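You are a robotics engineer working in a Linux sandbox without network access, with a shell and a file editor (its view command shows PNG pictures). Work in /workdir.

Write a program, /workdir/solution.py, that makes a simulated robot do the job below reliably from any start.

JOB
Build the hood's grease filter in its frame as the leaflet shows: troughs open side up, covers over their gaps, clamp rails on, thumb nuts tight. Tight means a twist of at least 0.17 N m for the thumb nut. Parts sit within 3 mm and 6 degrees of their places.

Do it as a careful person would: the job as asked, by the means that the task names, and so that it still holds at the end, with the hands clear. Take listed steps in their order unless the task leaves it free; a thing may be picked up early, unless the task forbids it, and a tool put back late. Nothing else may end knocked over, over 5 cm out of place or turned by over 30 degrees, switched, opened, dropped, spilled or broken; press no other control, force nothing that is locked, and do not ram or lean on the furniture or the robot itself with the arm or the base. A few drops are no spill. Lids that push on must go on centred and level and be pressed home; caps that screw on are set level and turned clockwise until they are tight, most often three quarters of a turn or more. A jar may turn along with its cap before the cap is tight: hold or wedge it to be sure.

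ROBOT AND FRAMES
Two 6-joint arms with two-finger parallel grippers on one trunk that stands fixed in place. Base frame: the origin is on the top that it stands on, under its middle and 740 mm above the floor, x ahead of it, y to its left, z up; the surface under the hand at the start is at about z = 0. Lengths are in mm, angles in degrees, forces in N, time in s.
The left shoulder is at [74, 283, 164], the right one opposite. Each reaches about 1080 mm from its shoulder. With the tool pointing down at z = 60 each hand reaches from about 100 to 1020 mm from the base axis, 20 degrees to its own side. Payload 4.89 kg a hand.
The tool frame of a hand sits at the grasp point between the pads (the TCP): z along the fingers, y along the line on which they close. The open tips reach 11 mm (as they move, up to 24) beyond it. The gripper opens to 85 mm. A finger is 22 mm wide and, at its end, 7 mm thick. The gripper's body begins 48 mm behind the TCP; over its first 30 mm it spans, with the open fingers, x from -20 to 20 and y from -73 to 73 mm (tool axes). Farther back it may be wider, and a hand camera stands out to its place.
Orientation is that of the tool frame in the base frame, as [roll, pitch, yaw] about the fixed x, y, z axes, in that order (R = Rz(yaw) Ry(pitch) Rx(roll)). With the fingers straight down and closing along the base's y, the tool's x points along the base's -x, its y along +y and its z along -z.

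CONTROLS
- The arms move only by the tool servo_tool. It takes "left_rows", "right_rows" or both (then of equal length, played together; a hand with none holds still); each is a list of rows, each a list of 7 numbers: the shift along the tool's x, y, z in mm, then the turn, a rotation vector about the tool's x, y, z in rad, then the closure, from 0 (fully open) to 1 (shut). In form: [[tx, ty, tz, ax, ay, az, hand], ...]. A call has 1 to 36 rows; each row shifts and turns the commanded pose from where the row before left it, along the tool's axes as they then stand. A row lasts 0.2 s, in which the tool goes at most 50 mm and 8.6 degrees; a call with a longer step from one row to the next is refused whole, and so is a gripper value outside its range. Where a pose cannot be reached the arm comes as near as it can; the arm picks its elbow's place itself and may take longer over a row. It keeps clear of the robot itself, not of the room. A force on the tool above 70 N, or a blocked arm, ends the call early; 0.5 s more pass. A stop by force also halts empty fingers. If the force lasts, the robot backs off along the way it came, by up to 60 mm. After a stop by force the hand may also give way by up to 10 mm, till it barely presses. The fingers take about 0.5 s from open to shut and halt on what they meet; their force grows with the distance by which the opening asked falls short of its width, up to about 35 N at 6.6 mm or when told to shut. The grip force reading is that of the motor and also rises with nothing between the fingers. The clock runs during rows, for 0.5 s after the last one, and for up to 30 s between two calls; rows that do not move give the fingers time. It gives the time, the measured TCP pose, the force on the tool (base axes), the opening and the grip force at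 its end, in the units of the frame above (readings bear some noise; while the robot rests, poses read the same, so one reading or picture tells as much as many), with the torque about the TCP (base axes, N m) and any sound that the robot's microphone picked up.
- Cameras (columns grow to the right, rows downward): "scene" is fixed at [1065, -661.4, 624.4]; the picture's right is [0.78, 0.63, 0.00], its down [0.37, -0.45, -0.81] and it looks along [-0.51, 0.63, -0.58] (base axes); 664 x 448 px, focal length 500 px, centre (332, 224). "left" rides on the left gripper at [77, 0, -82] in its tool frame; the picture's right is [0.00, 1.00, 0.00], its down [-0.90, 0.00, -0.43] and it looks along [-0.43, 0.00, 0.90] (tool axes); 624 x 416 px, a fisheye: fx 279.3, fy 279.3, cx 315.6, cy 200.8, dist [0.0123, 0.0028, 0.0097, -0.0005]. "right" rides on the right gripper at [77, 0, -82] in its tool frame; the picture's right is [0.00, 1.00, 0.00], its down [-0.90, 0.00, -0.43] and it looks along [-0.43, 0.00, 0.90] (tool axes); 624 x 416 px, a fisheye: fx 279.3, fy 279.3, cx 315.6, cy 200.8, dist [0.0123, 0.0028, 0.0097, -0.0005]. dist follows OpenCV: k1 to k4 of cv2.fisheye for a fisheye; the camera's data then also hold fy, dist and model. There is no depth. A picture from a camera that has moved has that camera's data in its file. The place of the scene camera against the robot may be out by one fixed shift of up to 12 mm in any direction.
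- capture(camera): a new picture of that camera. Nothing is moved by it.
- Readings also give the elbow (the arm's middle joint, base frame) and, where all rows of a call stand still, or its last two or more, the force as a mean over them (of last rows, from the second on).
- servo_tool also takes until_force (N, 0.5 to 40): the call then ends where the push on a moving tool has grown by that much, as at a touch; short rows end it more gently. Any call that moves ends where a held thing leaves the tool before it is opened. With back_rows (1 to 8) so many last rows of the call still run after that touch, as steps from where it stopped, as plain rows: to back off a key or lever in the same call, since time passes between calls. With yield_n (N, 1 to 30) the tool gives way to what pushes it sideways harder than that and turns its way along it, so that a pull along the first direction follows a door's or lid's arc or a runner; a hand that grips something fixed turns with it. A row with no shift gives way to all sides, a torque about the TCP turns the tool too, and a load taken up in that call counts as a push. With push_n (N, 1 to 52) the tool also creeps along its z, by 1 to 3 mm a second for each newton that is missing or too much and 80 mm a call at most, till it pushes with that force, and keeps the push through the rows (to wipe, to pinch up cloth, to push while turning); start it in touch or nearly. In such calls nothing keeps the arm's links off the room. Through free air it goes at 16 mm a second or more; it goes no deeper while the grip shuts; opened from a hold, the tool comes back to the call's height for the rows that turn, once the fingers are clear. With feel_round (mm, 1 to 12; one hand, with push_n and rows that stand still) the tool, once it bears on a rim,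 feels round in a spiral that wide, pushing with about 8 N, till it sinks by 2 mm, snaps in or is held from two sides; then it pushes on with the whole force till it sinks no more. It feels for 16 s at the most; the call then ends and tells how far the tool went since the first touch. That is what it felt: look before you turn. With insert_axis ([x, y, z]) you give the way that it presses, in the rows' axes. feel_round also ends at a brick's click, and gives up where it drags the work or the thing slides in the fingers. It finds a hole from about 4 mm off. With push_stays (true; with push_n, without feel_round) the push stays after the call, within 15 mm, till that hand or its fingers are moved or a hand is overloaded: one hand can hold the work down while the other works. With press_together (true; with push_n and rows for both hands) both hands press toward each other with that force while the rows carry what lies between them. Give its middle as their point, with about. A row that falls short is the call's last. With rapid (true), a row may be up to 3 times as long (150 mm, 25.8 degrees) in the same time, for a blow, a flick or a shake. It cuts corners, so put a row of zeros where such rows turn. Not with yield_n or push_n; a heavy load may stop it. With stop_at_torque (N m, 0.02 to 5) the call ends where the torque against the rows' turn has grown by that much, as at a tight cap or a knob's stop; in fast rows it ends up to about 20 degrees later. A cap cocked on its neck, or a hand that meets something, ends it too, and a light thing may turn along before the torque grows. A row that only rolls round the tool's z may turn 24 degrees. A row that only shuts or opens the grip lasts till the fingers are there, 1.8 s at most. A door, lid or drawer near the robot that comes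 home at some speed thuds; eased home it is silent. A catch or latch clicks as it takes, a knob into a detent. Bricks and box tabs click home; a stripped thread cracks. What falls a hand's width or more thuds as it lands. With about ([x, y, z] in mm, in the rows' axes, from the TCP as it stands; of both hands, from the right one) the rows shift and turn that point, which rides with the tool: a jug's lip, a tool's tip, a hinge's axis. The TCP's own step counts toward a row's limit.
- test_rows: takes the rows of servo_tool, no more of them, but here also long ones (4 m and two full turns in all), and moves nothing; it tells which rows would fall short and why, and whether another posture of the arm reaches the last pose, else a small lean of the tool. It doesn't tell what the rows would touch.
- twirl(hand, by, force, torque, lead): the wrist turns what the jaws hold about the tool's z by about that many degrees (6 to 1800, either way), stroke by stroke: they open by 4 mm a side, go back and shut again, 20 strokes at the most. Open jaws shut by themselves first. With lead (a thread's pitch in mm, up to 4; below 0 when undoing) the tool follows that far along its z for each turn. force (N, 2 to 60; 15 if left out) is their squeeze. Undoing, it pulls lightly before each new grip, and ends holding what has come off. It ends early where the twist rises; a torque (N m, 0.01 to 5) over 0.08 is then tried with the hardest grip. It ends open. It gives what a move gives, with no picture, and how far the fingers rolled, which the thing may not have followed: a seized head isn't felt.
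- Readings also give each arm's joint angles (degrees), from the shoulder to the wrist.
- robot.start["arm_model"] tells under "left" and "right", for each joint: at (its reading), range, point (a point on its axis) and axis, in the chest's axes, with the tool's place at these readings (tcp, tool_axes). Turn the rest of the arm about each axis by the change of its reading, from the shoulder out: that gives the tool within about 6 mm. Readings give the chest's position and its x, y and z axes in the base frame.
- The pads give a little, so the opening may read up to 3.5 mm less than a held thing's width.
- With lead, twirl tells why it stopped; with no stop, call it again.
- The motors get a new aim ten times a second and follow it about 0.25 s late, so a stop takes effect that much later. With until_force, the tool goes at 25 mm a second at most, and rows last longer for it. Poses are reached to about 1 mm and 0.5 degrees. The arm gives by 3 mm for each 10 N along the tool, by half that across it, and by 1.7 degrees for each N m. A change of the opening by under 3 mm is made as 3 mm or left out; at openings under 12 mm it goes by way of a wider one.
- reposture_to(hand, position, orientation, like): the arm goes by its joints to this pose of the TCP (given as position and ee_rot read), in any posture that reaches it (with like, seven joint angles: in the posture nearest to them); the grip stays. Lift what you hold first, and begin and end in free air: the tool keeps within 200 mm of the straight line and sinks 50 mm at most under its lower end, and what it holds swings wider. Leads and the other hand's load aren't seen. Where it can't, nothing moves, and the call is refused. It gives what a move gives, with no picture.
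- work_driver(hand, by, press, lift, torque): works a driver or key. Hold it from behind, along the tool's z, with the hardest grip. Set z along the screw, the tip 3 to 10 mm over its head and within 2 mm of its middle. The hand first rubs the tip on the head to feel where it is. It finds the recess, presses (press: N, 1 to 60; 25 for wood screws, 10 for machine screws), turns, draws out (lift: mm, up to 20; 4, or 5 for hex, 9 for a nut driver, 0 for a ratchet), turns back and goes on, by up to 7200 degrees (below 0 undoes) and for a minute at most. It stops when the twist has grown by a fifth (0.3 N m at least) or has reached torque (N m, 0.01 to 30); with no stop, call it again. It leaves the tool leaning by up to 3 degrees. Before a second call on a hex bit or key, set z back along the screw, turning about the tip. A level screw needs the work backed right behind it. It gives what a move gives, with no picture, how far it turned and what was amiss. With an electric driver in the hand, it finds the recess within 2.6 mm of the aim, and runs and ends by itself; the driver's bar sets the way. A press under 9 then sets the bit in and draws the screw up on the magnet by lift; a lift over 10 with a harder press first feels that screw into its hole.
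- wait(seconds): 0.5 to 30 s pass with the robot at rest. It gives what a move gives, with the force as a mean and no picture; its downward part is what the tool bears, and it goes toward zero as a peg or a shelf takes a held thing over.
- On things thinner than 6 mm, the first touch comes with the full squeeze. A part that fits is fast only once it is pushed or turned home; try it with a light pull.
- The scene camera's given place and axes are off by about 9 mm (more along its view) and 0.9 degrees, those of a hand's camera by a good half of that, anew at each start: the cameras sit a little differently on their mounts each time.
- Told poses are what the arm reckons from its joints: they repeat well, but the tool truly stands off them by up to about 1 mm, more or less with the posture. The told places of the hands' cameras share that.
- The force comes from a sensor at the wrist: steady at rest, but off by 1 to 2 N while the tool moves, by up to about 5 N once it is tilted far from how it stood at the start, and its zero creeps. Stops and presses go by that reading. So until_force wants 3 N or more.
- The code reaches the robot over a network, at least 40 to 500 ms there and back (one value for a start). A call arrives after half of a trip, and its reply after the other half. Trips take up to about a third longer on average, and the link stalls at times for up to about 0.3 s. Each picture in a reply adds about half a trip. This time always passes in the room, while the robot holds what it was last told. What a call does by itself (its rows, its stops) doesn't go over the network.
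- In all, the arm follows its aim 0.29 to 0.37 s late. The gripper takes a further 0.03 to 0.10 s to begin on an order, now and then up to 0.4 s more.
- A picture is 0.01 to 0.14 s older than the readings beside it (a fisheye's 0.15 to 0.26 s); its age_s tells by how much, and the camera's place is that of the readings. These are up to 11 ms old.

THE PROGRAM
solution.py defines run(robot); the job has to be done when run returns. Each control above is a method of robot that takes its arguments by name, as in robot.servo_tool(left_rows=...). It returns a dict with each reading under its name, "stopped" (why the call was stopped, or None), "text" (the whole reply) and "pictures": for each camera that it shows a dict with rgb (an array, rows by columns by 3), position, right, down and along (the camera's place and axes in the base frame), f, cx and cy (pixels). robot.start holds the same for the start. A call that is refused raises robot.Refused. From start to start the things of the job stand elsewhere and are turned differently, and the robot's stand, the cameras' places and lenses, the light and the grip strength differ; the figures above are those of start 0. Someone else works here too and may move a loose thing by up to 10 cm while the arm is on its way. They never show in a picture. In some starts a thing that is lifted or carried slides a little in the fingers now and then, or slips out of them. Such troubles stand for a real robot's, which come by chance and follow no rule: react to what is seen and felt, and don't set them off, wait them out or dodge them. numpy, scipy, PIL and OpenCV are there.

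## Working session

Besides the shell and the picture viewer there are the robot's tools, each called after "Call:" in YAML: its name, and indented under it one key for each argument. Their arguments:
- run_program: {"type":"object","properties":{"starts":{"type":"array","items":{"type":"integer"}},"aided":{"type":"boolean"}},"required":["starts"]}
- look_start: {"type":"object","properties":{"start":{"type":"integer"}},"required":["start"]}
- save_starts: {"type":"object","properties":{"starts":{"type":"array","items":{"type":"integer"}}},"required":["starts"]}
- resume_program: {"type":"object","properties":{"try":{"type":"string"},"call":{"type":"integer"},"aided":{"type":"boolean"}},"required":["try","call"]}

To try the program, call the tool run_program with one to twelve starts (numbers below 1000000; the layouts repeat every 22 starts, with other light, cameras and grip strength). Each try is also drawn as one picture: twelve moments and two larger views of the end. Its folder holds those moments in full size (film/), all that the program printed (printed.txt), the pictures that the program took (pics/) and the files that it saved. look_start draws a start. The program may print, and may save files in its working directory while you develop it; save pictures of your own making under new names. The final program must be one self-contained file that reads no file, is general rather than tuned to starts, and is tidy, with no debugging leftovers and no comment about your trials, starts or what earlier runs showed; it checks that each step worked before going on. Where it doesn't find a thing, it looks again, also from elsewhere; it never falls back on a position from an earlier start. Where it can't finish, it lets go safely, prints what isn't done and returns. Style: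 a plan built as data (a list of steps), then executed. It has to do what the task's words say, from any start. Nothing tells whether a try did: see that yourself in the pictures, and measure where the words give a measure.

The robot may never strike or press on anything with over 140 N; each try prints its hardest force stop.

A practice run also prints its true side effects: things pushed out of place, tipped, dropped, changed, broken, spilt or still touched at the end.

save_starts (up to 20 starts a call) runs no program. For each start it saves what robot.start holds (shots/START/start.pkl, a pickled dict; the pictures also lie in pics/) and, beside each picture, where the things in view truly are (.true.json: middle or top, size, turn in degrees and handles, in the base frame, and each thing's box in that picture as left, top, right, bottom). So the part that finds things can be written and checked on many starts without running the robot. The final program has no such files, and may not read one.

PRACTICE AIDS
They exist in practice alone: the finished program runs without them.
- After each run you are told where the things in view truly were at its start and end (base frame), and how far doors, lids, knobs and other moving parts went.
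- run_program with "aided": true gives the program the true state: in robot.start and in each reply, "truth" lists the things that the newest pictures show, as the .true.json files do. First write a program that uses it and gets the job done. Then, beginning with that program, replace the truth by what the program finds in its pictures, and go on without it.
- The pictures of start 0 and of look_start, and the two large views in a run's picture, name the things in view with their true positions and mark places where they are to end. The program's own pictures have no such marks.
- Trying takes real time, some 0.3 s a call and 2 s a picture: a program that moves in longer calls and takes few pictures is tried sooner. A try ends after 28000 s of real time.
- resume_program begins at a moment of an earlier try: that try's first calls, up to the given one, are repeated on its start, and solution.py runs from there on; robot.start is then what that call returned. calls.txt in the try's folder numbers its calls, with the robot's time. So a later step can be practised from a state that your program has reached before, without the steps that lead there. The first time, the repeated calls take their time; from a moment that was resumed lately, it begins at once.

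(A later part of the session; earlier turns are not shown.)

```bash
cd /workdir && cat src/b_vision.py
```

```text
# ---------------------------------------------------------------- vision

def edge_directions(image, clear):
    """The edges of an image: the direction of each as a doubled angle from the columns, with a length up to 1."""
    dx, dy = (cv2.Sobel(image, -1, *order, scale=1 / 8) for order in ((0, 1), (1, 0)))
    xx, yy, xy = (cv2.blur(np.einsum("ijk,ijk->ij", a, b), (3, 3)) for a, b in ((dx, dx), (dy, dy), (dx, dy)))
    weight = clear / (xx + yy + 40)
    return ((yy - xx) * weight).astype(np.float32), (-2 * xy * weight).astype(np.float32)


class View:
    """A picture of a hand's fisheye camera. mount corrects the camera's told place."""

    def __init__(self, picture, mount, tool, width):
        self.image = cv2.GaussianBlur(np.asarray(picture["rgb"], np.float32), (0, 0), 0.6)
        self.focal = np.array([picture["f"], picture.get("fy", picture["f"])])
        self.centre = np.array([picture["cx"], picture["cy"]])
        self.lens = np.r_[np.asarray(picture["dist"])[::-1], 1.0]
        axes = np.array([picture["right"], picture["down"], picture["along"]], float).T
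        self.told = shift(*picture["position"])
        self.told[:3, :3] = Rotation.from_matrix(axes).as_matrix()
        self.pose = self.told @ mount
        self.clear = np.zeros(self.image.shape[:2], np.uint8)
        cv2.circle(self.clear, self.centre.astype(int).tolist(), 305, 1, -1)
        for corners in hand_boxes(width):
            self.blank(apply(tool, corners))

    @cached_property
    def directions(self):
        return edge_directions(self.image, self.clear)

    def blank(self, corners):
        """Leaves out the pixels that a convex solid covers."""
        hull = cv2.convexHull(self.project(halfway(corners)).clip(-2000, 2000).astype(np.int32))
        cv2.fillConvexPoly(self.clear, hull, 0)
        cv2.polylines(self.clear, [hull], True, 0, 5)
        vars(self).pop("directions", None)

    def pixels(self, local):
        """Where points given in the camera's own frame show."""
        off = np.hypot(local[..., 0], local[..., 1]) + 1e-9
        angle = np.arctan2(off, local[..., 2])
        return local[..., :2] * (angle * np.polyval(self.lens, angle ** 2) / off)[..., None] * self.focal + self.centre

    def project(self, points):
        return self.pixels(apply(inv(self.pose), points))

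    def sample(self, pixels):
        """The colours at these pixels, and whether each is in plain view."""
        grid = pixels.astype(np.float32).reshape(len(pixels), -1, 2)
        colours = cv2.remap(self.image, grid, None, cv2.INTER_LINEAR, borderMode=cv2.BORDER_REPLICATE)
        clear = cv2.remap(self.clear, grid, None, cv2.INTER_NEAREST)
        return colours.reshape(*pixels.shape[:-1], 3), clear.reshape(pixels.shape[:-1]) > 0

    def from_above(self, centre, z, half, scale):
        """The level square round centre at height z as a map: rows along x, columns along y."""
        steps = np.arange(-half, half, scale, dtype=np.float32)
        x, y = np.meshgrid(steps + centre[0], steps + centre[1], indexing="ij")
        return self.sample(self.project(np.dstack([x, y, np.full_like(x, z)])))

    def visible(self, shape, local, others):
        """The edge points and tangents in view of a shape at the pose local in the camera's frame."""
        eye = inv(local)[:3, 3]
        points, tangents = shape.edges(eye)
        keep = self.sample(self.pixels(apply(local, points)))[1]
        points, tangents = points[keep], tangents[keep]
        keep = ~shape.hides(points, eye)
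        for other in others:
            inside = inv(other.pose) @ self.pose
            keep &= ~other.shape.hides(apply(inside @ local, points), inside[:3, 3])
        return points[keep], tangents[keep]

    def match(self, points, tangents, local, reach):
        """Looks across each edge point for a change of colour: its pixel, the normal, the offset, if found."""
        pixels = self.pixels(apply(local, points))
        along = self.pixels(apply(local, points + 0.5 * tangents)) - pixels
        along /= norm(along, axis=1, keepdims=True) + 1e-9
        normal = along[:, ::-1] * [-1, 1]
        steps = np.arange(-reach - 1, reach + 1.01, 0.5)
        grid = (pixels[:, None, None] + normal[:, None, None] * steps[:, None, None]
                + along[:, None, None] * np.array([-1.2, 0, 1.2])[:, None])
        colours, clear = self.sample(grid)
        profile = colours.mean(2)
        slope = norm(profile[:, 2:] - profile[:, :-2], axis=2) * clear[:, 1:-1, 1]
        before, here, after = slope[:, :-2], slope[:, 1:-1], slope[:, 2:]
        steps = steps[2:-2]
        peaks = np.where((here >= before) & (here >= after) & (here > 7), np.sqrt(here), 0)
        rows, best = np.arange(len(points)), (peaks * np.exp(-(steps / reach) ** 2)).argmax(1)
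        before, here, after = before[rows, best], here[rows, best], after[rows, best]
        offset = steps[best] + (0.25 * (before - after) / (before - 2 * here + after - 1e-6)).clip(-0.3, 0.3)
        return pixels + normal * offset[:, None], normal, offset, peaks[rows, best] > 0


@dataclass
class Fit:
    """How well a model agrees with the pictures: the share of its lengthwise and its other edges that show."""
    change: np.ndarray
    lengthwise: float = 0.0
    crosswise: float = 0.0
    share: float = 0.0
    pose: np.ndarray = None

    def holds(self, least=0.45):
        return self.share > least and min(self.lengthwise, self.crosswise) > 0.6 * least


def register(shape, views, locals_of, spread, reaches, others=()):
    """Finds the parameters for which the shape's edges fall on those in the views.

    locals_of gives the shape's pose in each camera's frame for some parameters; spread is how far
    each parameter is expected to be from zero, and reaches how far to look in each round, in pixels.
    """
    spread = np.asarray(spread, float)
    change = np.zeros(len(spread))
    for index, reach in enumerate(reaches):
        if index in (0, 2):
            edges = [view.visible(shape, local, others) for view, local in zip(views, locals_of(change))]
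        used = [i for i, (points, _) in enumerate(edges) if len(points) > 8]
        if not used:
            return Fit(change)
        now = locals_of(change)
        matches = {i: views[i].match(*edges[i], now[i], reach) for i in used}
        found = np.concatenate([matches[i][3] for i in used])

        def misses(parameters):
            then = locals_of(parameters)
            return np.concatenate([((views[i].pixels(apply(then[i], edges[i][0])) - matches[i][0]) * matches[i][1]).sum(1)
                                   for i in used])

        miss = misses(change)
        slopes = np.array([misses(change + step) - miss for step in np.eye(len(change)) * 0.01]).T / 0.01
        # The points of one edge err together, so each view counts as only so many measurements.
        weight = found * min(1.0, 80 * len(used) / len(found))
        step = np.zeros(len(change))
        for scale in (reach, reach / 2, reach / 3, reach / 4):
            weighted = slopes.T * weight / (1 + ((miss + slopes @ step) / scale) ** 2)
            step = np.linalg.solve(weighted @ slopes + np.diag(spread ** -2), -weighted @ miss - change / spread ** 2)
        change = change + step
    hit = found & (abs(miss + slopes @ step) < 0.8)
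    lengthwise = abs(np.concatenate([edges[i][1][:, 0] for i in used])) > 0.9
    return Fit(change, hit[lengthwise].sum() / max(lengthwise.sum(), 4),
               hit[~lengthwise].sum() / max((~lengthwise).sum(), 8), hit.mean())


def refine(shape, pose, views, spread, reaches=(6, 4, 3, 2, 1.5), others=()):
    """Fits a shape near a pose; spread is given along and about the shape's own axes."""
    pivot = shift(*shape.middle)
    before = [inv(view.pose) @ pose @ pivot for view in views]

    def locals_of(change):
        moved = nudge(change) @ np.diag([1, 1 + change[6] / 100, 1, 1]) @ shift(*-shape.middle)
        return [local @ moved for local in before]

    fit = register(shape, views, locals_of, [*spread, shape.blur], reaches, others)
    fit.pose = pose @ pivot @ nudge(fit.change) @ inv(pivot)
    return fit


def likeliest(shape, poses, views, count=1, others=()):
    """Those of some similar poses at which most of the shape's edges show."""
    poses, score = np.array(poses), 0.0
    for view in views:
        local = inv(view.pose) @ poses
        points, tangents = view.visible(shape, local[len(poses) // 2], others)
        every = max(1, len(points) // 150)
        points, tangents = points[::every], tangents[::every]
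        if len(points):
            pixels, ahead = (view.pixels(p @ local[:, :3, :3].transpose(0, 2, 1) + local[:, None, :3, 3])
                             for p in (points, points + tangents))
            doubled = 2 * np.arctan2(ahead[..., 0] - pixels[..., 0], ahead[..., 1] - pixels[..., 1])
            cos, sin = (cv2.remap(part, pixels.astype(np.float32), None, cv2.INTER_LINEAR) for part in view.directions)
            score = score + (cos * np.cos(doubled) + sin * np.sin(doubled)).sum(1)
    return poses[np.argsort(-score + np.zeros(len(poses)))[:count]]


def around(pose, xs=(0,), ys=(0,), zs=(0,), yaws=(0,)):
    """The pose shifted and turned along and about its own axes."""
    return [pose @ shift(x, y, z) @ turned for turned in (turn(z=yaw) for yaw in yaws) for z in zs for x in xs for y in ys]


def span(half, step):
    return np.arange(-half, half + step / 2, step)


def sweep(view, shape, centre, half, z, count, scale=2.0):
    """The level poses within half of centre at which the shape's outline best fits the view."""
    margin = int(max(np.hypot(*end) for *ends, _ in shape.outline for end in ends) / scale) + 2
    size = int(2 * half / scale)
    maps = {level: edge_directions(*view.from_above(centre, z + level, (size / 2 + margin) * scale, scale))
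            for level in {side[2] for side in shape.outline}}
    sides = [(line((*a, 0), (*b, 0), np.clip(np.hypot(*np.subtract(b, a)) / 12, 8, None)), level)
             for a, b, level in shape.outline]
    best, best_yaw = np.zeros((size, size), np.float32), np.zeros((size, size), np.float32)
    for yaw in np.arange(0, 180, 2.0):
        turned, scores = turn(z=yaw), []
        for (points, tangents), level in sides:
            doubled = np.radians(2 * (yaw + heading(tangents[0])))
            response = cv2.addWeighted(maps[level][0], np.cos(doubled), maps[level][1], np.sin(doubled), 0)
            cells = (apply(turned, points)[:, :2] / scale).round().astype(int) + margin
            scores.append(sum(response[i:i + size, j:j + size] for i, j in cells) / len(cells))
        score = (sum(scores) / len(scores) + np.minimum.reduce(scores)) / 2
        best_yaw[score > best] = yaw
        np.maximum(best, score, out=best)
    poses = []
    for _ in range(count):
        i, j = np.unravel_index(best.argmax(), best.shape)
        if best[i, j] < 0.25:
            break
        poses.append(shift(centre[0] + (i - size / 2) * scale, centre[1] + (j - size / 2) * scale, z)
                     @ turn(z=best_yaw[i, j]))
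        cv2.circle(best, (int(j), int(i)), round(12 / scale), 0, -1)
    return poses


def best_fit(fits):
    return max(fits, key=lambda fit: fit.lengthwise + fit.crosswise, default=Fit(np.zeros(0)))


def on_bench(pose):
    return shift(z=-pose[2, 3]) @ levelled(pose)


def find_frame(shape, view, centre, half, others=()):
    def fit(poses):
        return best_fit(refine(shape, pose, [view], [10, 10, 8, 1, 1, 3], others=others) for pose in poses)

    best = fit(sweep(view, shape, centre, half, 0, 5))
    if best.pose is None:
        return None
    # The seats repeat every 60 mm, so a fit may be one seat off.
    best = fit(around(best.pose, ys=(-60, 0, 60)))
    return on_bench(best.pose) if best.holds(0.5) else None


def calibrate(views, shape, frame):
    """Fits the camera's mount and the frame's place on the table to views from several sides."""
    def poses(change):
        return nudge(change[:6]), frame @ shift(*change[6:8]) @ turn(z=change[8])

    def locals_of(change):
        mount, pose = poses(change)
        return [inv(view.told @ mount) @ pose for view in views]

    corners, seen = shape.corners[:32], []
    for view in views:
        near = likeliest(shape, around(frame, span(24, 3), span(24, 3), span(12, 6)), [view], 4)
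        best = best_fit(refine(shape, pose, [view], [8, 8, 8, 1, 1, 1.5]) for pose in near)
        if not best.holds(0.5):
            return None
        seen.append(apply(inv(view.pose) @ best.pose, corners))
    spread = np.array([6, 6, 6, 0.7, 0.7, 0.7, 20, 20, 3])
    start = least_squares(lambda change: np.r_[np.ravel([apply(local, corners) for local in locals_of(change)])
                                               - np.ravel(seen), change / spread], np.zeros(9)).x
    fit = register(shape, views, lambda change: locals_of(start + change), spread / 2, (3, 2, 1.5, 1.5))
    return poses(start + fit.change) if fit.holds(0.55) else None


def find_leaflet(view):
    """The leaflet leans back behind the frame, with its face away from the robot."""
    poses = around(shift(280, 20) @ turn(z=90), span(170, 6), span(50, 5), yaws=span(12, 2))
    best = max((refine(LEAFLET, pose, [view], [5, 5, 0.5, 0.5, 0.5, 2], (6, 4, 3, 2))
                for pose in likeliest(LEAFLET, poses, [view], 6)), key=lambda fit: fit.share)
    return on_bench(best.pose) if best.holds(0.6) else None


def colours_agree(shape, pose, view):
    """Whether a bar at this pose would be steel and black where the picture is."""
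    colours, clear = view.sample(view.project(apply(pose, shape.steel)))
    red, green, blue = np.log(colours[clear] + 8).T
    steel = (red - green > -0.13) & (red - blue < 0.27)
    if not clear.any() or steel.mean() < 0.8:
        return False
    handle = view.sample(view.project(apply(pose, RAIL.black)))[0].max(1)
    return (np.median(handle) < min(95, 0.6 * np.median(colours.max(1)))) == bool(len(shape.black))


def rolled(shape, pose, rolls):
    return [pose @ shift(*shape.middle) @ turn(x=roll) @ shift(*-shape.middle) for roll in rolls]


def find_bars(shape, view, centre, half, z):
    """The troughs, covers or rails that may lie at about the height z."""
    things = []
    for pose in sweep(view, shape, centre, half, z, 16):
        if colours_agree(shape, pose, view):
            fit = refine(shape, pose, [view], [10, 5, 3, 1, 1, 3])
            if not fit.holds(0.65):
                fit = best_fit([fit] + [refine(shape, start, [view], [10, 5, 4, 3, 2, 3])
                                        for start in rolled(shape, pose, (-11, 11))])
            if fit.holds(0.4):
                things.append(Thing(shape, fit.pose, (fit.lengthwise + fit.crosswise) / 2))
    return things


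def fit_bar(shape, pose, views, others=()):
    """Fits a trough, cover or rail from close by; it is taken as level unless a tilt fits clearly better."""
    def fit(starts, spread):
        return best_fit(refine(shape, near, views, spread, others=others) for start in starts for near in likeliest(
            shape, around(start, span(12, 2), span(6, 1.5), span(4, 4), span(2, 1)), views, 2, others))

    level = fit([levelled(pose)], [5, 5, 4, 0.02, 0.02, 3])
    tilted = fit([pose] + rolled(shape, levelled(pose), (-11, 11)), [5, 5, 4, 3, 3, 3])
    return tilted if tilt(tilted.pose) > 2.5 and tilted.share > level.share + 0.08 else level


def green(colours):
    return colours[..., 1] > 1.12 * colours[..., 0] + 4


def free_board(view, centre, half=260, scale=4.0):
    """The middle of the widest bare stretch of green board, if there is room to turn a nut over."""
    image, clear = view.from_above(centre, BOARD, half, scale)
    room = cv2.distanceTransform(np.pad(green(image) & clear, 1).astype(np.uint8), cv2.DIST_L2, 5)[1:-1, 1:-1] * scale
    spot = np.array(np.unravel_index(room.argmax(), room.shape)) * scale - half + centre[:2]
    return np.r_[spot, BOARD] if room.max() > 50 else None


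def find_nuts(view, centre, half, z=12.0, scale=1.5):
    """What may be nuts at about the height z: spots of their size that are yellower than their surroundings."""
    image, clear = view.from_above(centre, z, half, scale)
    red, green, blue = np.log(image + 12).transpose(2, 0, 1)
    yellow = (green - blue + 0.5 * np.clip(green - 5.3, 0, None)) * (red - green < 0.5) * clear
    inner = cv2.GaussianBlur(yellow, (0, 0), 4 / scale)
    plain = cv2.morphologyEx(inner, cv2.MORPH_OPEN, cv2.getStructuringElement(cv2.MORPH_ELLIPSE, (27, 27)))
    score = cv2.GaussianBlur(inner - np.maximum(plain, np.percentile(inner[clear], 60) if clear.any() else 0),
                             (0, 0), 4 / scale)
    peaks = np.argwhere((score == cv2.dilate(score, np.ones((15, 15)))) & (score > 0.16))
    return [Thing(NUT, shift(*np.asarray(centre[:2]) + peak * scale - half, z - NUT.middle[2]),
                  min(1.0, 3 * score[tuple(peak)])) for peak in peaks]


def meeting(views, points):
    """Where the sight lines from the views through the points come closest, and how far off they stay."""
    eyes = [view.pose[:3, 3] for view in views]
    across = [np.eye(3) - np.outer(point - eye, point - eye) / norm(point - eye) ** 2 for point, eye in zip(points, eyes)]
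    place = np.linalg.solve(sum(across), sum(a @ eye for a, eye in zip(across, eyes)))
    return place, max(norm(a @ (place - eye)) for a, eye in zip(across, eyes))


def nut_at(wheel, lean=0.0, towards=0.0):
    """The pose of a nut from the middle of its wheel and the way its axis leans."""
    return shift(*wheel) @ turn(z=towards) @ turn(y=lean) @ shift(z=-WHEEL)


def hole_shows(pose, view):
    """How much darker than the face round it the nut's hole is, on the face turned to the camera."""
    eye = apply(inv(pose), view.pose[:3, 3])
    z, radius = (15, 8) if eye[2] > WHEEL else (0, 5.5)
    if abs(eye[2] - z) < 0.3 * norm(eye):
        return 0.3
    hole, face = (np.median(view.sample(view.project(apply(pose, ring(0, 0, r, z, 8)[0])))[0].sum(1)) for r in (1.2, radius))
    return min(0.5, 1 - hole / face)


def fit_nut(views, wheel, others=()):
    """The pose of a nut that lies any way up near the given place."""
    def merit(fit):
        sunk = max(0, -apply(fit.pose, NUT.corners)[:, 2].min() - 1.5)
        return fit.share + 0.6 * np.mean([hole_shows(fit.pose, view) for view in views]) - 0.08 * sunk

    ways = [(0, 0), (180, 0)] + [(lean, towards) for lean, step in ((20, 90), (52, 30), (90, 20), (125, 60))
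                                 for towards in range(0, 360, step)]
    offsets = np.array(around(np.eye(4), span(3, 1.5), span(3, 1.5), span(6, 2)))
    fits = [refine(NUT, likeliest(NUT, offsets @ nut_at(wheel, *way), views, 1, others)[0], views,
                   [2, 2, 2, 8, 8, 0.01], (3, 2), others) for way in ways]
    best = max((refine(NUT, fit.pose, views, [2, 2, 2, 8, 8, 0.01], (3, 2, 1.5), others)
                for fit in sorted(fits, key=merit)[-6:]), key=merit)
    return best if best.share > 0.4 and merit(best) > 0.6 else None
```

```bash
cd /workdir && cat src/c_arm.py
```

```text
# ---------------------------------------------------------------- the arms

OUT_OF_REACH = -1000.0


class Trouble(Exception):
    """Something did not go as planned; the step is begun afresh. place is where a part was lost."""

    def __init__(self, text, place=None):
        super().__init__(text)
        self.place = place


@dataclass
class Load:
    """What a hand holds: its pose in the tool frame, and the tool's pose when it was taken."""
    shape: Shape
    pose: np.ndarray
    taken_at: np.ndarray
    width: float


class Arm:
    def __init__(self, robot, side, readings):
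        self.robot, self.side, self.readings = robot, side, readings
        self.sign = 1 if side == "left" else -1
        # The shoulder turns inwards only so far: another bench stands close behind the left one.
        self.inward = 39.3 if side == "left" else 56.0
        self.closure = 0.0
        self.mount = None
        self.load = None
        self.leaflet = None
        model, chest = robot.start["arm_model"][side], np.array(robot.start["chest position"], float)
        self.moving = [low < high for low, high in model["range"]]
        self.limits, self.zero, pivots, axes = (np.array(model[key], float)[self.moving]
                                                for key in ("range", "at", "point", "axis"))
        self.pivots, self.axes = pivots + chest, axes / norm(axes, axis=1, keepdims=True)
        self.tool = shift(*(model["tcp"] + chest))
        self.tool[:3, :3] = Rotation.from_matrix(np.array(model["tool_axes"]).T).as_matrix()

    # readings

    def reading(self, name):
        return np.array(self.readings[f"{self.side}_{name}"], float)

    @property
    def pose(self):
        roll, pitch, yaw = self.reading("ee_rot")
        return shift(*self.reading("position")) @ turn(z=yaw) @ turn(y=pitch) @ turn(x=roll)

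    @property
    def angles(self):
        return self.reading("joint angles")[self.moving]

    @property
    def rolled(self):
        """How far the wrist stands clockwise of the middle of its range."""
        return -self.sign * self.angles[-1]

    @property
    def width(self):
        return float(self.reading("width"))

    @property
    def twist(self):
        return self.reading("wrist_torque")[2]

    @property
    def held(self):
        return Thing(self.load.shape, self.pose @ self.load.pose)

    def look(self):
        picture = self.robot.capture(camera=self.side)["pictures"][self.side]
        return View(picture, np.eye(4) if self.mount is None else self.mount, self.pose, self.width)

    # where the links would be

    def links(self, angles):
        """The joints' pivots and axes, and the tool's pose, at these angles."""
        pose, pivots, axes = np.eye(4), [], []
        for pivot, axis, angle in zip(self.pivots, self.axes, angles - self.zero):
            pivots.append(apply(pose, pivot))
            axes.append(pose[:3, :3] @ axis)
            pose = pose @ shift(*pivot) @ turn(*axis * angle) @ shift(*-pivot)
        return np.array(pivots), np.array(axes), pose @ self.tool

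    def angles_for(self, tool, angles=None):
        """The joint angles for a tool pose in the present posture, or None if it is out of reach."""
        angles = (self.angles if angles is None else angles).copy()
        for _ in range(40):
            pivots, axes, now = self.links(angles)
            error = np.r_[tool[:3, 3] - now[:3, 3], 300 * np.radians(rotation_vector(tool @ inv(now)))]
            if norm(error) < 1:
                angles[-1] = wrapped(angles[-1])
                within = (angles > self.limits[:, 0] + 3).all() and (angles < self.limits[:, 1] - 3).all()
                return angles if within and angles[0] < self.inward else None
            rates = np.vstack([np.cross(axes, now[:3, 3] - pivots).T, 300 * axes.T])
            step = np.degrees(rates.T @ np.linalg.solve(rates @ rates.T + 100 * np.eye(6), error))
            angles += step * min(1, 25 / abs(step[:-1]).max(initial=1), 60 / (abs(step[-1]) + 1))
        return None

    def rolled_back(self, tool, angle):
        """This pose, rolled so that the wrist stands that far anticlockwise of the middle of its range."""
        for roll in (0, 90):
            angles = self.angles_for(tool @ turn(z=roll))
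            if angles is not None:
                return tool @ turn(z=roll + self.sign * angles[-1] - angle)
        raise Trouble(f"the {self.side} arm cannot reach {tool[:3, 3].round()}")

    def balls(self, angles):
        """Balls that fill the arm from the shoulder to the gripper's body and camera: middles and radii."""
        (base, shoulder, elbow, wrist1, wrist2, wrist3), _, tool = self.links(angles)
        inward = (shoulder - base) / norm(shoulder - base)
        rods = [(shoulder - 100 * inward, shoulder + 20 * inward, 60), (shoulder, elbow + 131 * inward, 50),
                (elbow, wrist1, 38), (wrist1, wrist2, 44), (wrist2, wrist3, 44), (wrist3, apply(tool, [0, 0, -110]), 42),
                (*apply(tool, [[0, -50, -60], [0, 50, -60]]), 23), (*apply(tool, [[77, 0, -82], [40, 0, -130]]), 22)]
        return (np.vstack([np.linspace(a, b, 20) for a, b, _ in rods]), np.repeat([rod[2] for rod in rods], 20))

    def leaflet_room(self, angles):
        if self.leaflet is None:
            return np.inf
        middles, radii = self.balls(angles)
        local = apply(inv(self.leaflet @ turn(x=60)), middles)
        return (norm(local - local.clip([-210, 0, 0], [210, 306, 0]), axis=1) - radii).min()

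    def ease(self, tool):
        """How well the arm can stand at this pose: mainly its room to the leaflet and the bench, in mm."""
        angles = self.angles_for(tool)
        if angles is None or angles[0] > self.inward - 1:
            return OUT_OF_REACH
        middles, radii = self.balls(angles)
        bench = (middles[:, 2] - radii).min() - BOARD
        return (min(self.leaflet_room(angles), 25) + 3 * min(bench - 20, 0) - max(abs(angles[-1]) - 160, 0)
                - 3 * max(angles[0] - self.inward + 5, 0) - 0.02 * abs(angles[-1] - self.angles[-1]))

    # moving

    def servo(self, rows, **options):
        """Plays the rows; returns why they were stopped, or None."""
        for first in range(0, len(rows), 36):
            batch = [[float(value) for value in row] for row in rows[first:first + 36]]
            self.readings.update(self.robot.servo_tool(**{f"{self.side}_rows": batch}, **options))
            if self.load and self.width < self.load.width - 4:
                name, self.load = self.load.shape.name, None
                raise Trouble(f"the {name} has left the {self.side} hand", self.reading("position"))
            if self.readings["stopped"]:
                return self.readings["stopped"]
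        return None

    def still(self):
        return [0, 0, 0, 0, 0, 0, self.closure]

    def rows_through(self, goals, stride):
        """Straight ways from pose to pose that keep the wrist in its range, slow where the leaflet is near."""
        rows, start, angles = [], self.pose, self.angles
        for goal in goals:
            reached = self.angles_for(goal, angles)
            if reached is None:
                raise Trouble(f"the {self.side} arm cannot reach {goal[:3, 3].round()}")
            (yaw, swing), (goal_yaw, goal_swing) = yaw_and_swing(start), yaw_and_swing(goal)
            rough = self.sign * ((reached - angles)[-1] - (reached - angles)[0])
            spin = rough + wrapped(goal_yaw - yaw - rough)

            def between(share):
                return tool_at(start[:3, 3] + share * (goal - start)[:3, 3], yaw + share * spin,
                               swing + share * (goal_swing - swing))

            count = int(max(gap(start, goal) / stride, (abs(spin) + norm(goal_swing - swing)) / 8.3)) + 1
            last = start
            for index in range(count):
                found = self.angles_for(between((index + 1) / count), angles)
                angles = angles if found is None else found
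                parts = int(gap(start, goal) / count / 16) + 1 if self.leaflet_room(angles) < 5 else 1
                for part in range(parts):
                    pose = between((index + (part + 1) / parts) / count)
                    step, last = inv(last) @ pose, pose
                    rows.append([*step[:3, 3], *np.radians(rotation_vector(step)), self.closure])
            start, angles = goal, reached
        return rows

    def move(self, *goals, opening=None, stride=45.0):
        """Goes through free air by way of these poses, and comes to rest at the last."""
        if opening is not None:
            self.closure = 1 - opening / 85.2
        stopped = self.servo(self.rows_through(goals, stride) + [self.still()] * (2 if stride > 25 else 1))
        if not stopped and gap(self.pose, goals[-1]) > 5:
            stopped = self.servo(self.rows_through(goals[-1:], stride) + [self.still()])
        if stopped or gap(self.pose, goals[-1]) > 5:
            raise Trouble(f"the {self.side} arm fell short of {goals[-1][:3, 3].round()}: {stopped}")

    def travel(self, goal, height=115.0, opening=None):
        """Goes up to the height, across, and down to the goal."""
        def raised(pose):
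            return shift(z=max(0, height - pose[2, 3])) @ pose

        if opening is not None and self.pose[2, 3] < height - 10:
            self.move(raised(self.pose))
        up = [raised(self.pose)] if self.pose[2, 3] < height - 3 else []
        down = [raised(goal)] if goal[2, 3] < height - 3 else []
        self.move(*up, *down, goal, opening=opening)

    def align(self, goal, within=0.5):
        for _ in range(3):
            if gap(self.pose, goal) < within and norm(rotation_vector(inv(self.pose) @ goal)) < 0.3:
                return
            self.move(goal, stride=20)

    def feel_towards(self, goal, force=5.0):
        """Goes slowly to the goal or to a touch on the way; returns how far short it is."""
        self.servo(self.rows_through([goal], 3.5), until_force=force)
        return gap(self.pose, goal)

    def set_opening(self, opening):
        self.closure = 1 - opening / 85.2
        self.servo([self.still()])

    def let_go(self, opening):
        self.load = None
        self.set_opening(opening)

    def roll(self, angle, rate, lead=0.0, **options):
        """Rolls the tool about its own z; returns the angle that it turned, and whether it was stopped."""
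        count = int(abs(angle) / rate) + 1
        before = self.rolled
        stopped = self.servo([[0, 0, lead * angle / 360 / count, 0, 0, np.radians(angle / count), self.closure]] * count,
                             **options)
        return self.rolled - before, bool(stopped)
```

```bash
cd /workdir && sed -n 1,330p src/d_job.py
```

```text
# ---------------------------------------------------------------- the job

@dataclass(frozen=True, eq=False)
class Kind:
    """How one kind of part is handled; the heights are those of its underside."""
    shape: Shape
    side: str  # the arm on whose side it is laid out
    seats: list  # its places in the frame
    grip: np.ndarray  # the tool's pose on it
    openings: tuple  # of the fingers on their way down to it, widest first
    squeeze: float  # the opening asked to hold it
    width: float  # the opening read when it is held
    release: float  # the opening that frees it in the frame
    carry: float  # its height on the way
    aside: tuple  # how far from its seat it is held for a free look at both
    hover: float  # its height for the last look
    play: tuple  # how far it may have slid in the fingers, along and about its axes
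    proud: float  # how far above its seat it may seem to be when it lies in it
    peer: float = 0.0  # how far the tool leans to see both of its ends in the frame


def grip_at(along, height):
    return shift(along, 0, height) @ turn(x=180)


TROUGHS = Kind(TROUGH, "right", [shift(0, y, 3) for y in (-90, -30, 30, 90)], grip_at(10, 25.5), (52, 46), squeeze=31,
               width=39.9, release=47, carry=65, aside=(60, 0), hover=36, play=(4, .8, 1.5, 1.5, 3, .4), proud=2.2, peer=25)
COVERS = Kind(COVER, "left", [shift(0, y, 14) for y in (-60, 0, 60)], grip_at(24, 27), (52, 46), squeeze=31,
              width=39.9, release=47, carry=65, aside=(60, 0), hover=36, play=(4, .8, .05, .02, 3, .4), proud=4)
RAILS = Kind(RAIL, "left", [shift(x, 0, 32) @ turn(z=90) for x in (121, -121)], grip_at(8, 44.5), (30,), squeeze=0,
             width=12, release=20, carry=82, aside=(0, 40), hover=52, play=(4, 1, 2, 1, 3, 1), proud=4)
NUTS = Kind(NUT, "right", [shift(x, y, 35) for x, y in STUDS], grip_at(0, 26.5), (36, 32), squeeze=15,
            width=24, release=33, carry=82, aside=(-35, 0), hover=70, play=(2, .3, 1, .02, 5, .02), proud=3)

APPROACH = 19.0  # the way from the last look at a part down to the grip
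ON_STUD = 41.5  # the height of a nut that has dropped onto the start of its thread
THREAD = 6 * 360  # how far it turns from there down to the rail
STROKE = 150.0  # how far the wrist rolls to either side when it turns a nut
TIGHT = 0.26  # N m
RETRIES = [(0, 0), (0, 0), (1.2, 0), (-1.2, 0), (0, 1.2), (0, -1.2), (0, 0)]  # shifts for a part that is caught
FLAT = (4, 4, 0.5, 0.02, 0.02, 1.5)  # the spread of a fit that only slides and turns on the bench
NEAR = 130.0  # how far from the hand a lost part may come to lie


def lookouts(arm):
    """Poses for a look over the frame and its front, and over the middle, far and near parts of the arm's side."""
    y = 300 * arm.sign
    return {"frame": tool_at((520, 40, 300)), "front": tool_at((600, 0, 280)) @ turn(y=-10),
            "side": tool_at((510, y, 300)), "far": tool_at((560, y, 300)) @ turn(y=-15),
            "near": tool_at((450, y, 300)) @ turn(y=15), "outer": tool_at((480, 1.6 * y, 300))}


def resting(pose, heights):
    """A pose that is all but level and at one of these heights is taken to be just that."""
    height = min(heights, key=lambda z: abs(z - pose[2, 3]))
    return shift(z=height) @ on_bench(pose) if tilt(pose) < 2.5 and abs(height - pose[2, 3]) < 4 else pose


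class Job:
    def __init__(self, robot):
        self.robot = robot
        readings = dict(robot.start)
        self.arms = {side: Arm(robot, side, readings) for side in ("right", "left")}
        self.frame = None  # with all that has been built into it
        self.free = {kind: list(kind.seats) for kind in (TROUGHS, COVERS, RAILS, NUTS)}
        self.built = []  # the parts in their seats, in the frame's own axes
        self.loose = []  # the parts that have been seen lying about
        self.failures = []  # the places where a part has been tried in vain
        self.target = None  # where the part in work was first seen
        self.handled = None  # where it was last touched
        self.stray = None  # where a failed attempt has left a part
        self.leaflet = None

    # the arms' turns

    def park(self, arm):
        pose = tool_at((400, 330 * arm.sign, 450))
        if gap(arm.pose, pose) > 10:
            arm.travel(pose)

    def use(self, side):
        for arm in self.arms.values():
            if arm.side != side:
                self.park(arm)
        return self.arms[side]

    def handiest(self, tools, side):
        """Uses the arm that stands best at one of these poses; that of the given side is preferred."""
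        return self.use(max(self.arms, key=lambda each: max(map(self.arms[each].ease, tools)) + 12 * (each == side)))

    def look_from(self, arm, pose):
        arm.travel(pose, opening=85)
        return arm.look()

    # the frame

    def search_frame(self, arm, first):
        shape, places = self.frame.shape if self.frame else FRAME, lookouts(arm)
        for name in dict.fromkeys((first, "frame", "front", "side")):
            view = self.look_from(arm, places[name])
            pose = find_frame(shape, view, (480, 40), 200)
            if pose is not None:
                if self.frame and pose[:3, 0] @ self.frame.pose[:3, 0] < 0:
                    pose = pose @ turn(z=180)
                self.frame = Thing(shape, pose)
                return view
        raise Trouble("the frame is not to be seen")

    def survey(self, side):
        """Finds the frame, and learns from it how the hand's camera truly sits."""
        arm = self.use(side)
        views = [self.search_frame(arm, "side")]
        x, y = np.maximum(self.frame.pose[:2, 3], (450, 10))
        for place, yaw in (((x, y - 17 * arm.sign, 220), 90), ((x - 40, y, 300), 180)):
            views.append(self.look_from(arm, tool_at(place, -arm.sign * yaw)))
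        found = calibrate(views, self.frame.shape, self.frame.pose)
        if found is None:
            raise Trouble("the views of the frame do not agree")
        arm.mount, self.frame.pose = found
        note("survey", self.frame.pose, arm.mount)

    def locate_leaflet(self, side):
        """Finds the leaflet, which stands in the upper arms' way."""
        arm = self.use(side)
        for y, z in ((150, 520), (130, 600), (220, 560)):
            pose = find_leaflet(self.look_from(arm, tool_at((350, y * arm.sign, z), -170 * arm.sign) @ turn(y=-10)))
            note("leaflet", pose)
            if pose is not None:
                self.leaflet = Thing(LEAFLET, pose)
                for each in self.arms.values():
                    each.leaflet = pose
                return

    def refit_frame(self, views, others=()):
        shape = self.frame.shape
        near = likeliest(shape, around(self.frame.pose, span(8, 2), span(8, 2), yaws=span(2, 1)), views, 2, others)
        fit = best_fit(refine(shape, pose, views, FLAT, (4, 3, 2, 1.5), others) for pose in near)
        note("frame", fit, inv(self.frame.pose) @ fit.pose)
        if not fit.holds(0.4):
            raise Trouble("the frame is not where it was")
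        self.frame.pose = fit.pose

    def seat_under(self, kind, pose, within):
        """The free seat, if any, whose middle is this near to the pose, seen from above."""
        local = inv(self.frame.pose) @ pose
        return next((seat for seat in self.free[kind] if norm((local - seat)[:2, 3]) < within), None)

    def build_in(self, kind, seat, pose):
        self.free[kind] = [other for other in self.free[kind] if other is not seat]
        self.built.append(Thing(kind.shape, pose))
        self.frame = Thing(self.frame.shape.holding(kind.shape, pose), self.frame.pose)

    # finding the loose parts

    def mistaken(self, thing, view):
        """Whether what looks like a loose part is rather the leaflet, the frame or something built into it."""
        if self.leaflet and LEAFLET.hides(apply(inv(self.leaflet.pose), [thing.middle]),
                                          apply(inv(self.leaflet.pose), view.pose[:3, 3]))[0]:
            return True
        if thing.shape is NUT or not overlap(thing, self.frame):
            return not 100 < thing.middle[0] < 740
        if not self.near_stray(thing) or (self.frame.distance(apply(thing.pose, thing.shape.points)) < -4).mean() > 0.1:
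            return True
        twins = [part.pose for part in self.built] + ([] if thing.shape is RAIL else RAILS.seats)
        return any(abs(local[1, 3]) < 12 and abs(local[0, 0]) > 0.99
                   for local in (inv(self.frame.pose @ twin) @ thing.pose for twin in twins))

    def scan(self, kind, view):
        """Notes the loose parts that this view shows."""
        centre = np.r_[np.clip(view.pose[0, 3] + 60, 420, 520), view.pose[1, 3]]
        if kind is NUTS:
            for part in self.built:
                if part.shape is NUT:
                    view.blank(apply(self.frame.pose, part.middle + 1.6 * (part.corners - part.middle)))
            found = find_nuts(view, centre, 360)
        else:
            found = [bar for shape in ([COVER, RAIL] if kind is COVERS else [kind.shape])
                     for z in ((BOARD,) if self.stray is None else (BOARD, 30))
                     for bar in find_bars(shape, view, centre, 240, z)]
        kept = []
        for thing in sorted(found, key=lambda thing: -thing.sure):
            if not self.mistaken(thing, view) and not any(
                    overlap(thing, other) and abs(thing.pose[:3, 0] @ other.pose[:3, 0]) > 0.95 for other in kept):
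                kept.append(thing)
        self.loose = kept + [thing for thing in self.loose if not any(overlap(thing, new) for new in kept)]
        note("scan", *kept)

    def near_stray(self, thing):
        return self.stray is not None and norm((thing.middle - self.stray)[:2]) < NEAR

    def promise(self, thing):
        return (thing.sure + 0.25 * self.near_stray(thing)
                - 0.25 * sum(norm((thing.middle - place)[:2]) < 25 for place in self.failures))

    def seek(self, kind):
        """The next part of this kind: what lies on the frame or on other parts goes first."""
        def known(least):
            return [thing for thing in self.loose if thing.shape is kind.shape and self.promise(thing) > least]

        other = "left" if kind.side == "right" else "right"
        tour = ([(kind.side, name) for name in ("front", "far", "near", "outer", "frame")]
                + [(other, "far"), (other, "near")] if kind is NUTS
                else [(kind.side, name) for name in ("side", "far", "near", "outer", "frame")])
        for side, name in tour:
            if known(0.7):
                break
            arm = self.use(side)
            self.scan(kind, self.look_from(arm, lookouts(arm)[name]))
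        candidates = known(0.7) or known(0.0)
        if not candidates:
            raise Trouble(f"no {kind.shape.name} is to be seen")
        thing = max(candidates, key=lambda thing: overlap(thing, self.frame) + (
            0.001 * thing.middle[1] if kind is NUTS else self.promise(thing) + 0.1 * (thing.middle[2] > 30)))
        self.loose.remove(thing)
        self.target = thing.middle
        return thing

    def touch(self, thing):
        """Notes where the part in work is; it is no stray any more."""
        self.handled = thing.middle
        if self.near_stray(thing):
            self.stray = None

    def look_again(self, kind):
        """Forgets where things lay, and looks for the frame and for a part that has gone astray."""
        self.loose = []
        self.scan(kind, self.search_frame(self.use(kind.side), "frame"))
        if self.stray is not None:
            above = tool_at((max(self.stray[0], 430), self.stray[1], 260))
            self.scan(kind, self.look_from(self.handiest([above], kind.side), above))

    # taking a part and setting it down

    def room(self, tool, opening):
        """How far the fingers at this pose are from the frame and the loose parts."""
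        points = apply(tool, np.vstack([halfway(corners) for corners in hand_boxes(opening)]))
        return min(thing.distance(points).min() for thing in self.loose + [self.frame])

    def take(self, arm, kind, thing, grip, opening):
        """Grips the part with the tool at the pose grip on it, and lifts it."""
        back = shift(z=-APPROACH)
        arm.travel(thing.pose @ grip @ back, opening=opening)
        fit = refine(kind.shape, thing.pose, [arm.look()], (2, 2, 0.05, 0.02, 0.02, 0.02 if kind is NUTS else 1),
                     (6, 4, 3, 2), self.loose + [self.frame])
        note("pre", fit, inv(thing.pose) @ fit.pose)
        if not fit.holds(0.3) or gap(fit.pose, thing.pose) > 5:
            raise Trouble(f"the {kind.shape.name} is not where it was")
        self.touch(thing)
        arm.align(fit.pose @ grip @ back)
        short = arm.feel_towards(fit.pose @ grip)
        if short > 6.5:
            raise Trouble(f"the fingers met something on their way down to the {kind.shape.name}")
        if short > 1.5:
            arm.move(arm.pose @ shift(z=-1))
        arm.set_opening(kind.squeeze)
        note("grip", short, arm.width)
        if abs(arm.width - kind.width) > 2.5:
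            arm.let_go(opening)
            raise Trouble(f"the {kind.shape.name} is not well in the fingers")
        slid = (inv(fit.pose @ grip) @ arm.pose)[:3, 3] * [1, 0, 1]
        arm.load = Load(kind.shape, inv(grip @ shift(*slid)), arm.pose, arm.width)
        arm.move(shift(z=25) @ arm.pose, stride=15)

    def set_down(self, arm, tool, opening):
        """Lowers what the hand holds at this pose till it is borne, and lets go."""
        arm.travel(shift(z=20) @ tool, height=125)
        arm.feel_towards(shift(z=-10) @ tool, force=4)
        arm.move(shift(z=0.7) @ arm.pose)
        arm.let_go(opening)
        arm.move(shift(z=40) @ arm.pose, stride=20)

    def refit_load(self, arm, kind, view):
        """Sees how the part lies in the fingers."""
        def fit(starts, count):
            return best_fit(refine(kind.shape, pose, [view], kind.play)
                            for pose in [held] + list(likeliest(kind.shape, starts, [view], count)))

        held = arm.held.pose
        best = fit(around(held, span(2, 1), span(3, 0.75)), 1) if kind.shape is not NUT else fit([held], 0)
        if not best.holds(0.5):
            wide = fit([held @ shift(x, y, z) @ turn(y=pitch) for pitch in span(15, 1.5)
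                        for x in span(16, 2) for y in span(1.5, 1.5) for z in span(6, 3)], 3)
            best = wide if wide.share > best.share + 0.08 or not best.holds(0.35) else best
        note("held", best, inv(held) @ best.pose)
        if not best.holds(0.35):
            raise Trouble(f"the {kind.shape.name} has turned in the fingers")
        arm.load.pose = inv(arm.pose) @ best.pose

    def set_in(self, arm, kind, seat, rest):
        """Brings the held part over its seat and lowers it till it is borne at the height rest."""
        def tool(height, x=0.0, y=0.0):
            return self.frame.pose @ seat @ shift(x, y, height - seat[2, 3]) @ inv(arm.load.pose)

        def look(at_load):
            view = arm.look()
            if at_load:
                self.refit_load(arm, kind, view)
            view.blank(arm.held.corners)
            return view

        # Down in the frame the ends of a trough or cover are lost among the frame's own edges.
        sunk = rest < 32
        for trial, retry in enumerate(RETRIES):
            if sunk or not trial:
                site = tool(kind.carry, kind.aside[0] + 10 * (trial % 3), np.copysign(kind.aside[1], inv(seat)[1, 3]))
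                arm.travel(site, height=site[2, 3])
                views = [look(at_load=True)]
                self.refit_frame(views)
            arm.move(tool(max(kind.hover, 56)), tool(kind.hover), stride=20)
            views = [look(at_load=False)] if sunk else [views[0], look(at_load=True)]
            self.refit_frame(views)
            if kind is NUTS:
                self.refit_stud(seat, views)
            arm.align(tool(kind.hover, *retry))
            if kind.hover > 53:
                arm.move(tool(52, *retry), stride=20)
            arm.feel_towards(tool(rest - 3, *retry))
            above = (inv(self.frame.pose) @ arm.held.pose)[2, 3] - rest
            note("set", above, arm.reading("wrist_force"), arm.reading("wrist_torque"))
            if above < 2.5:
                self.frame.pose = shift(*(self.frame.pose @ seat)[:3, :2] @ retry) @ self.frame.pose
                self.handled = arm.held.middle
                return
            arm.move(shift(z=12) @ arm.pose, stride=15)
        raise Trouble(f"the {kind.shape.name} does not go into its seat")

    # troughs, covers and rails
```

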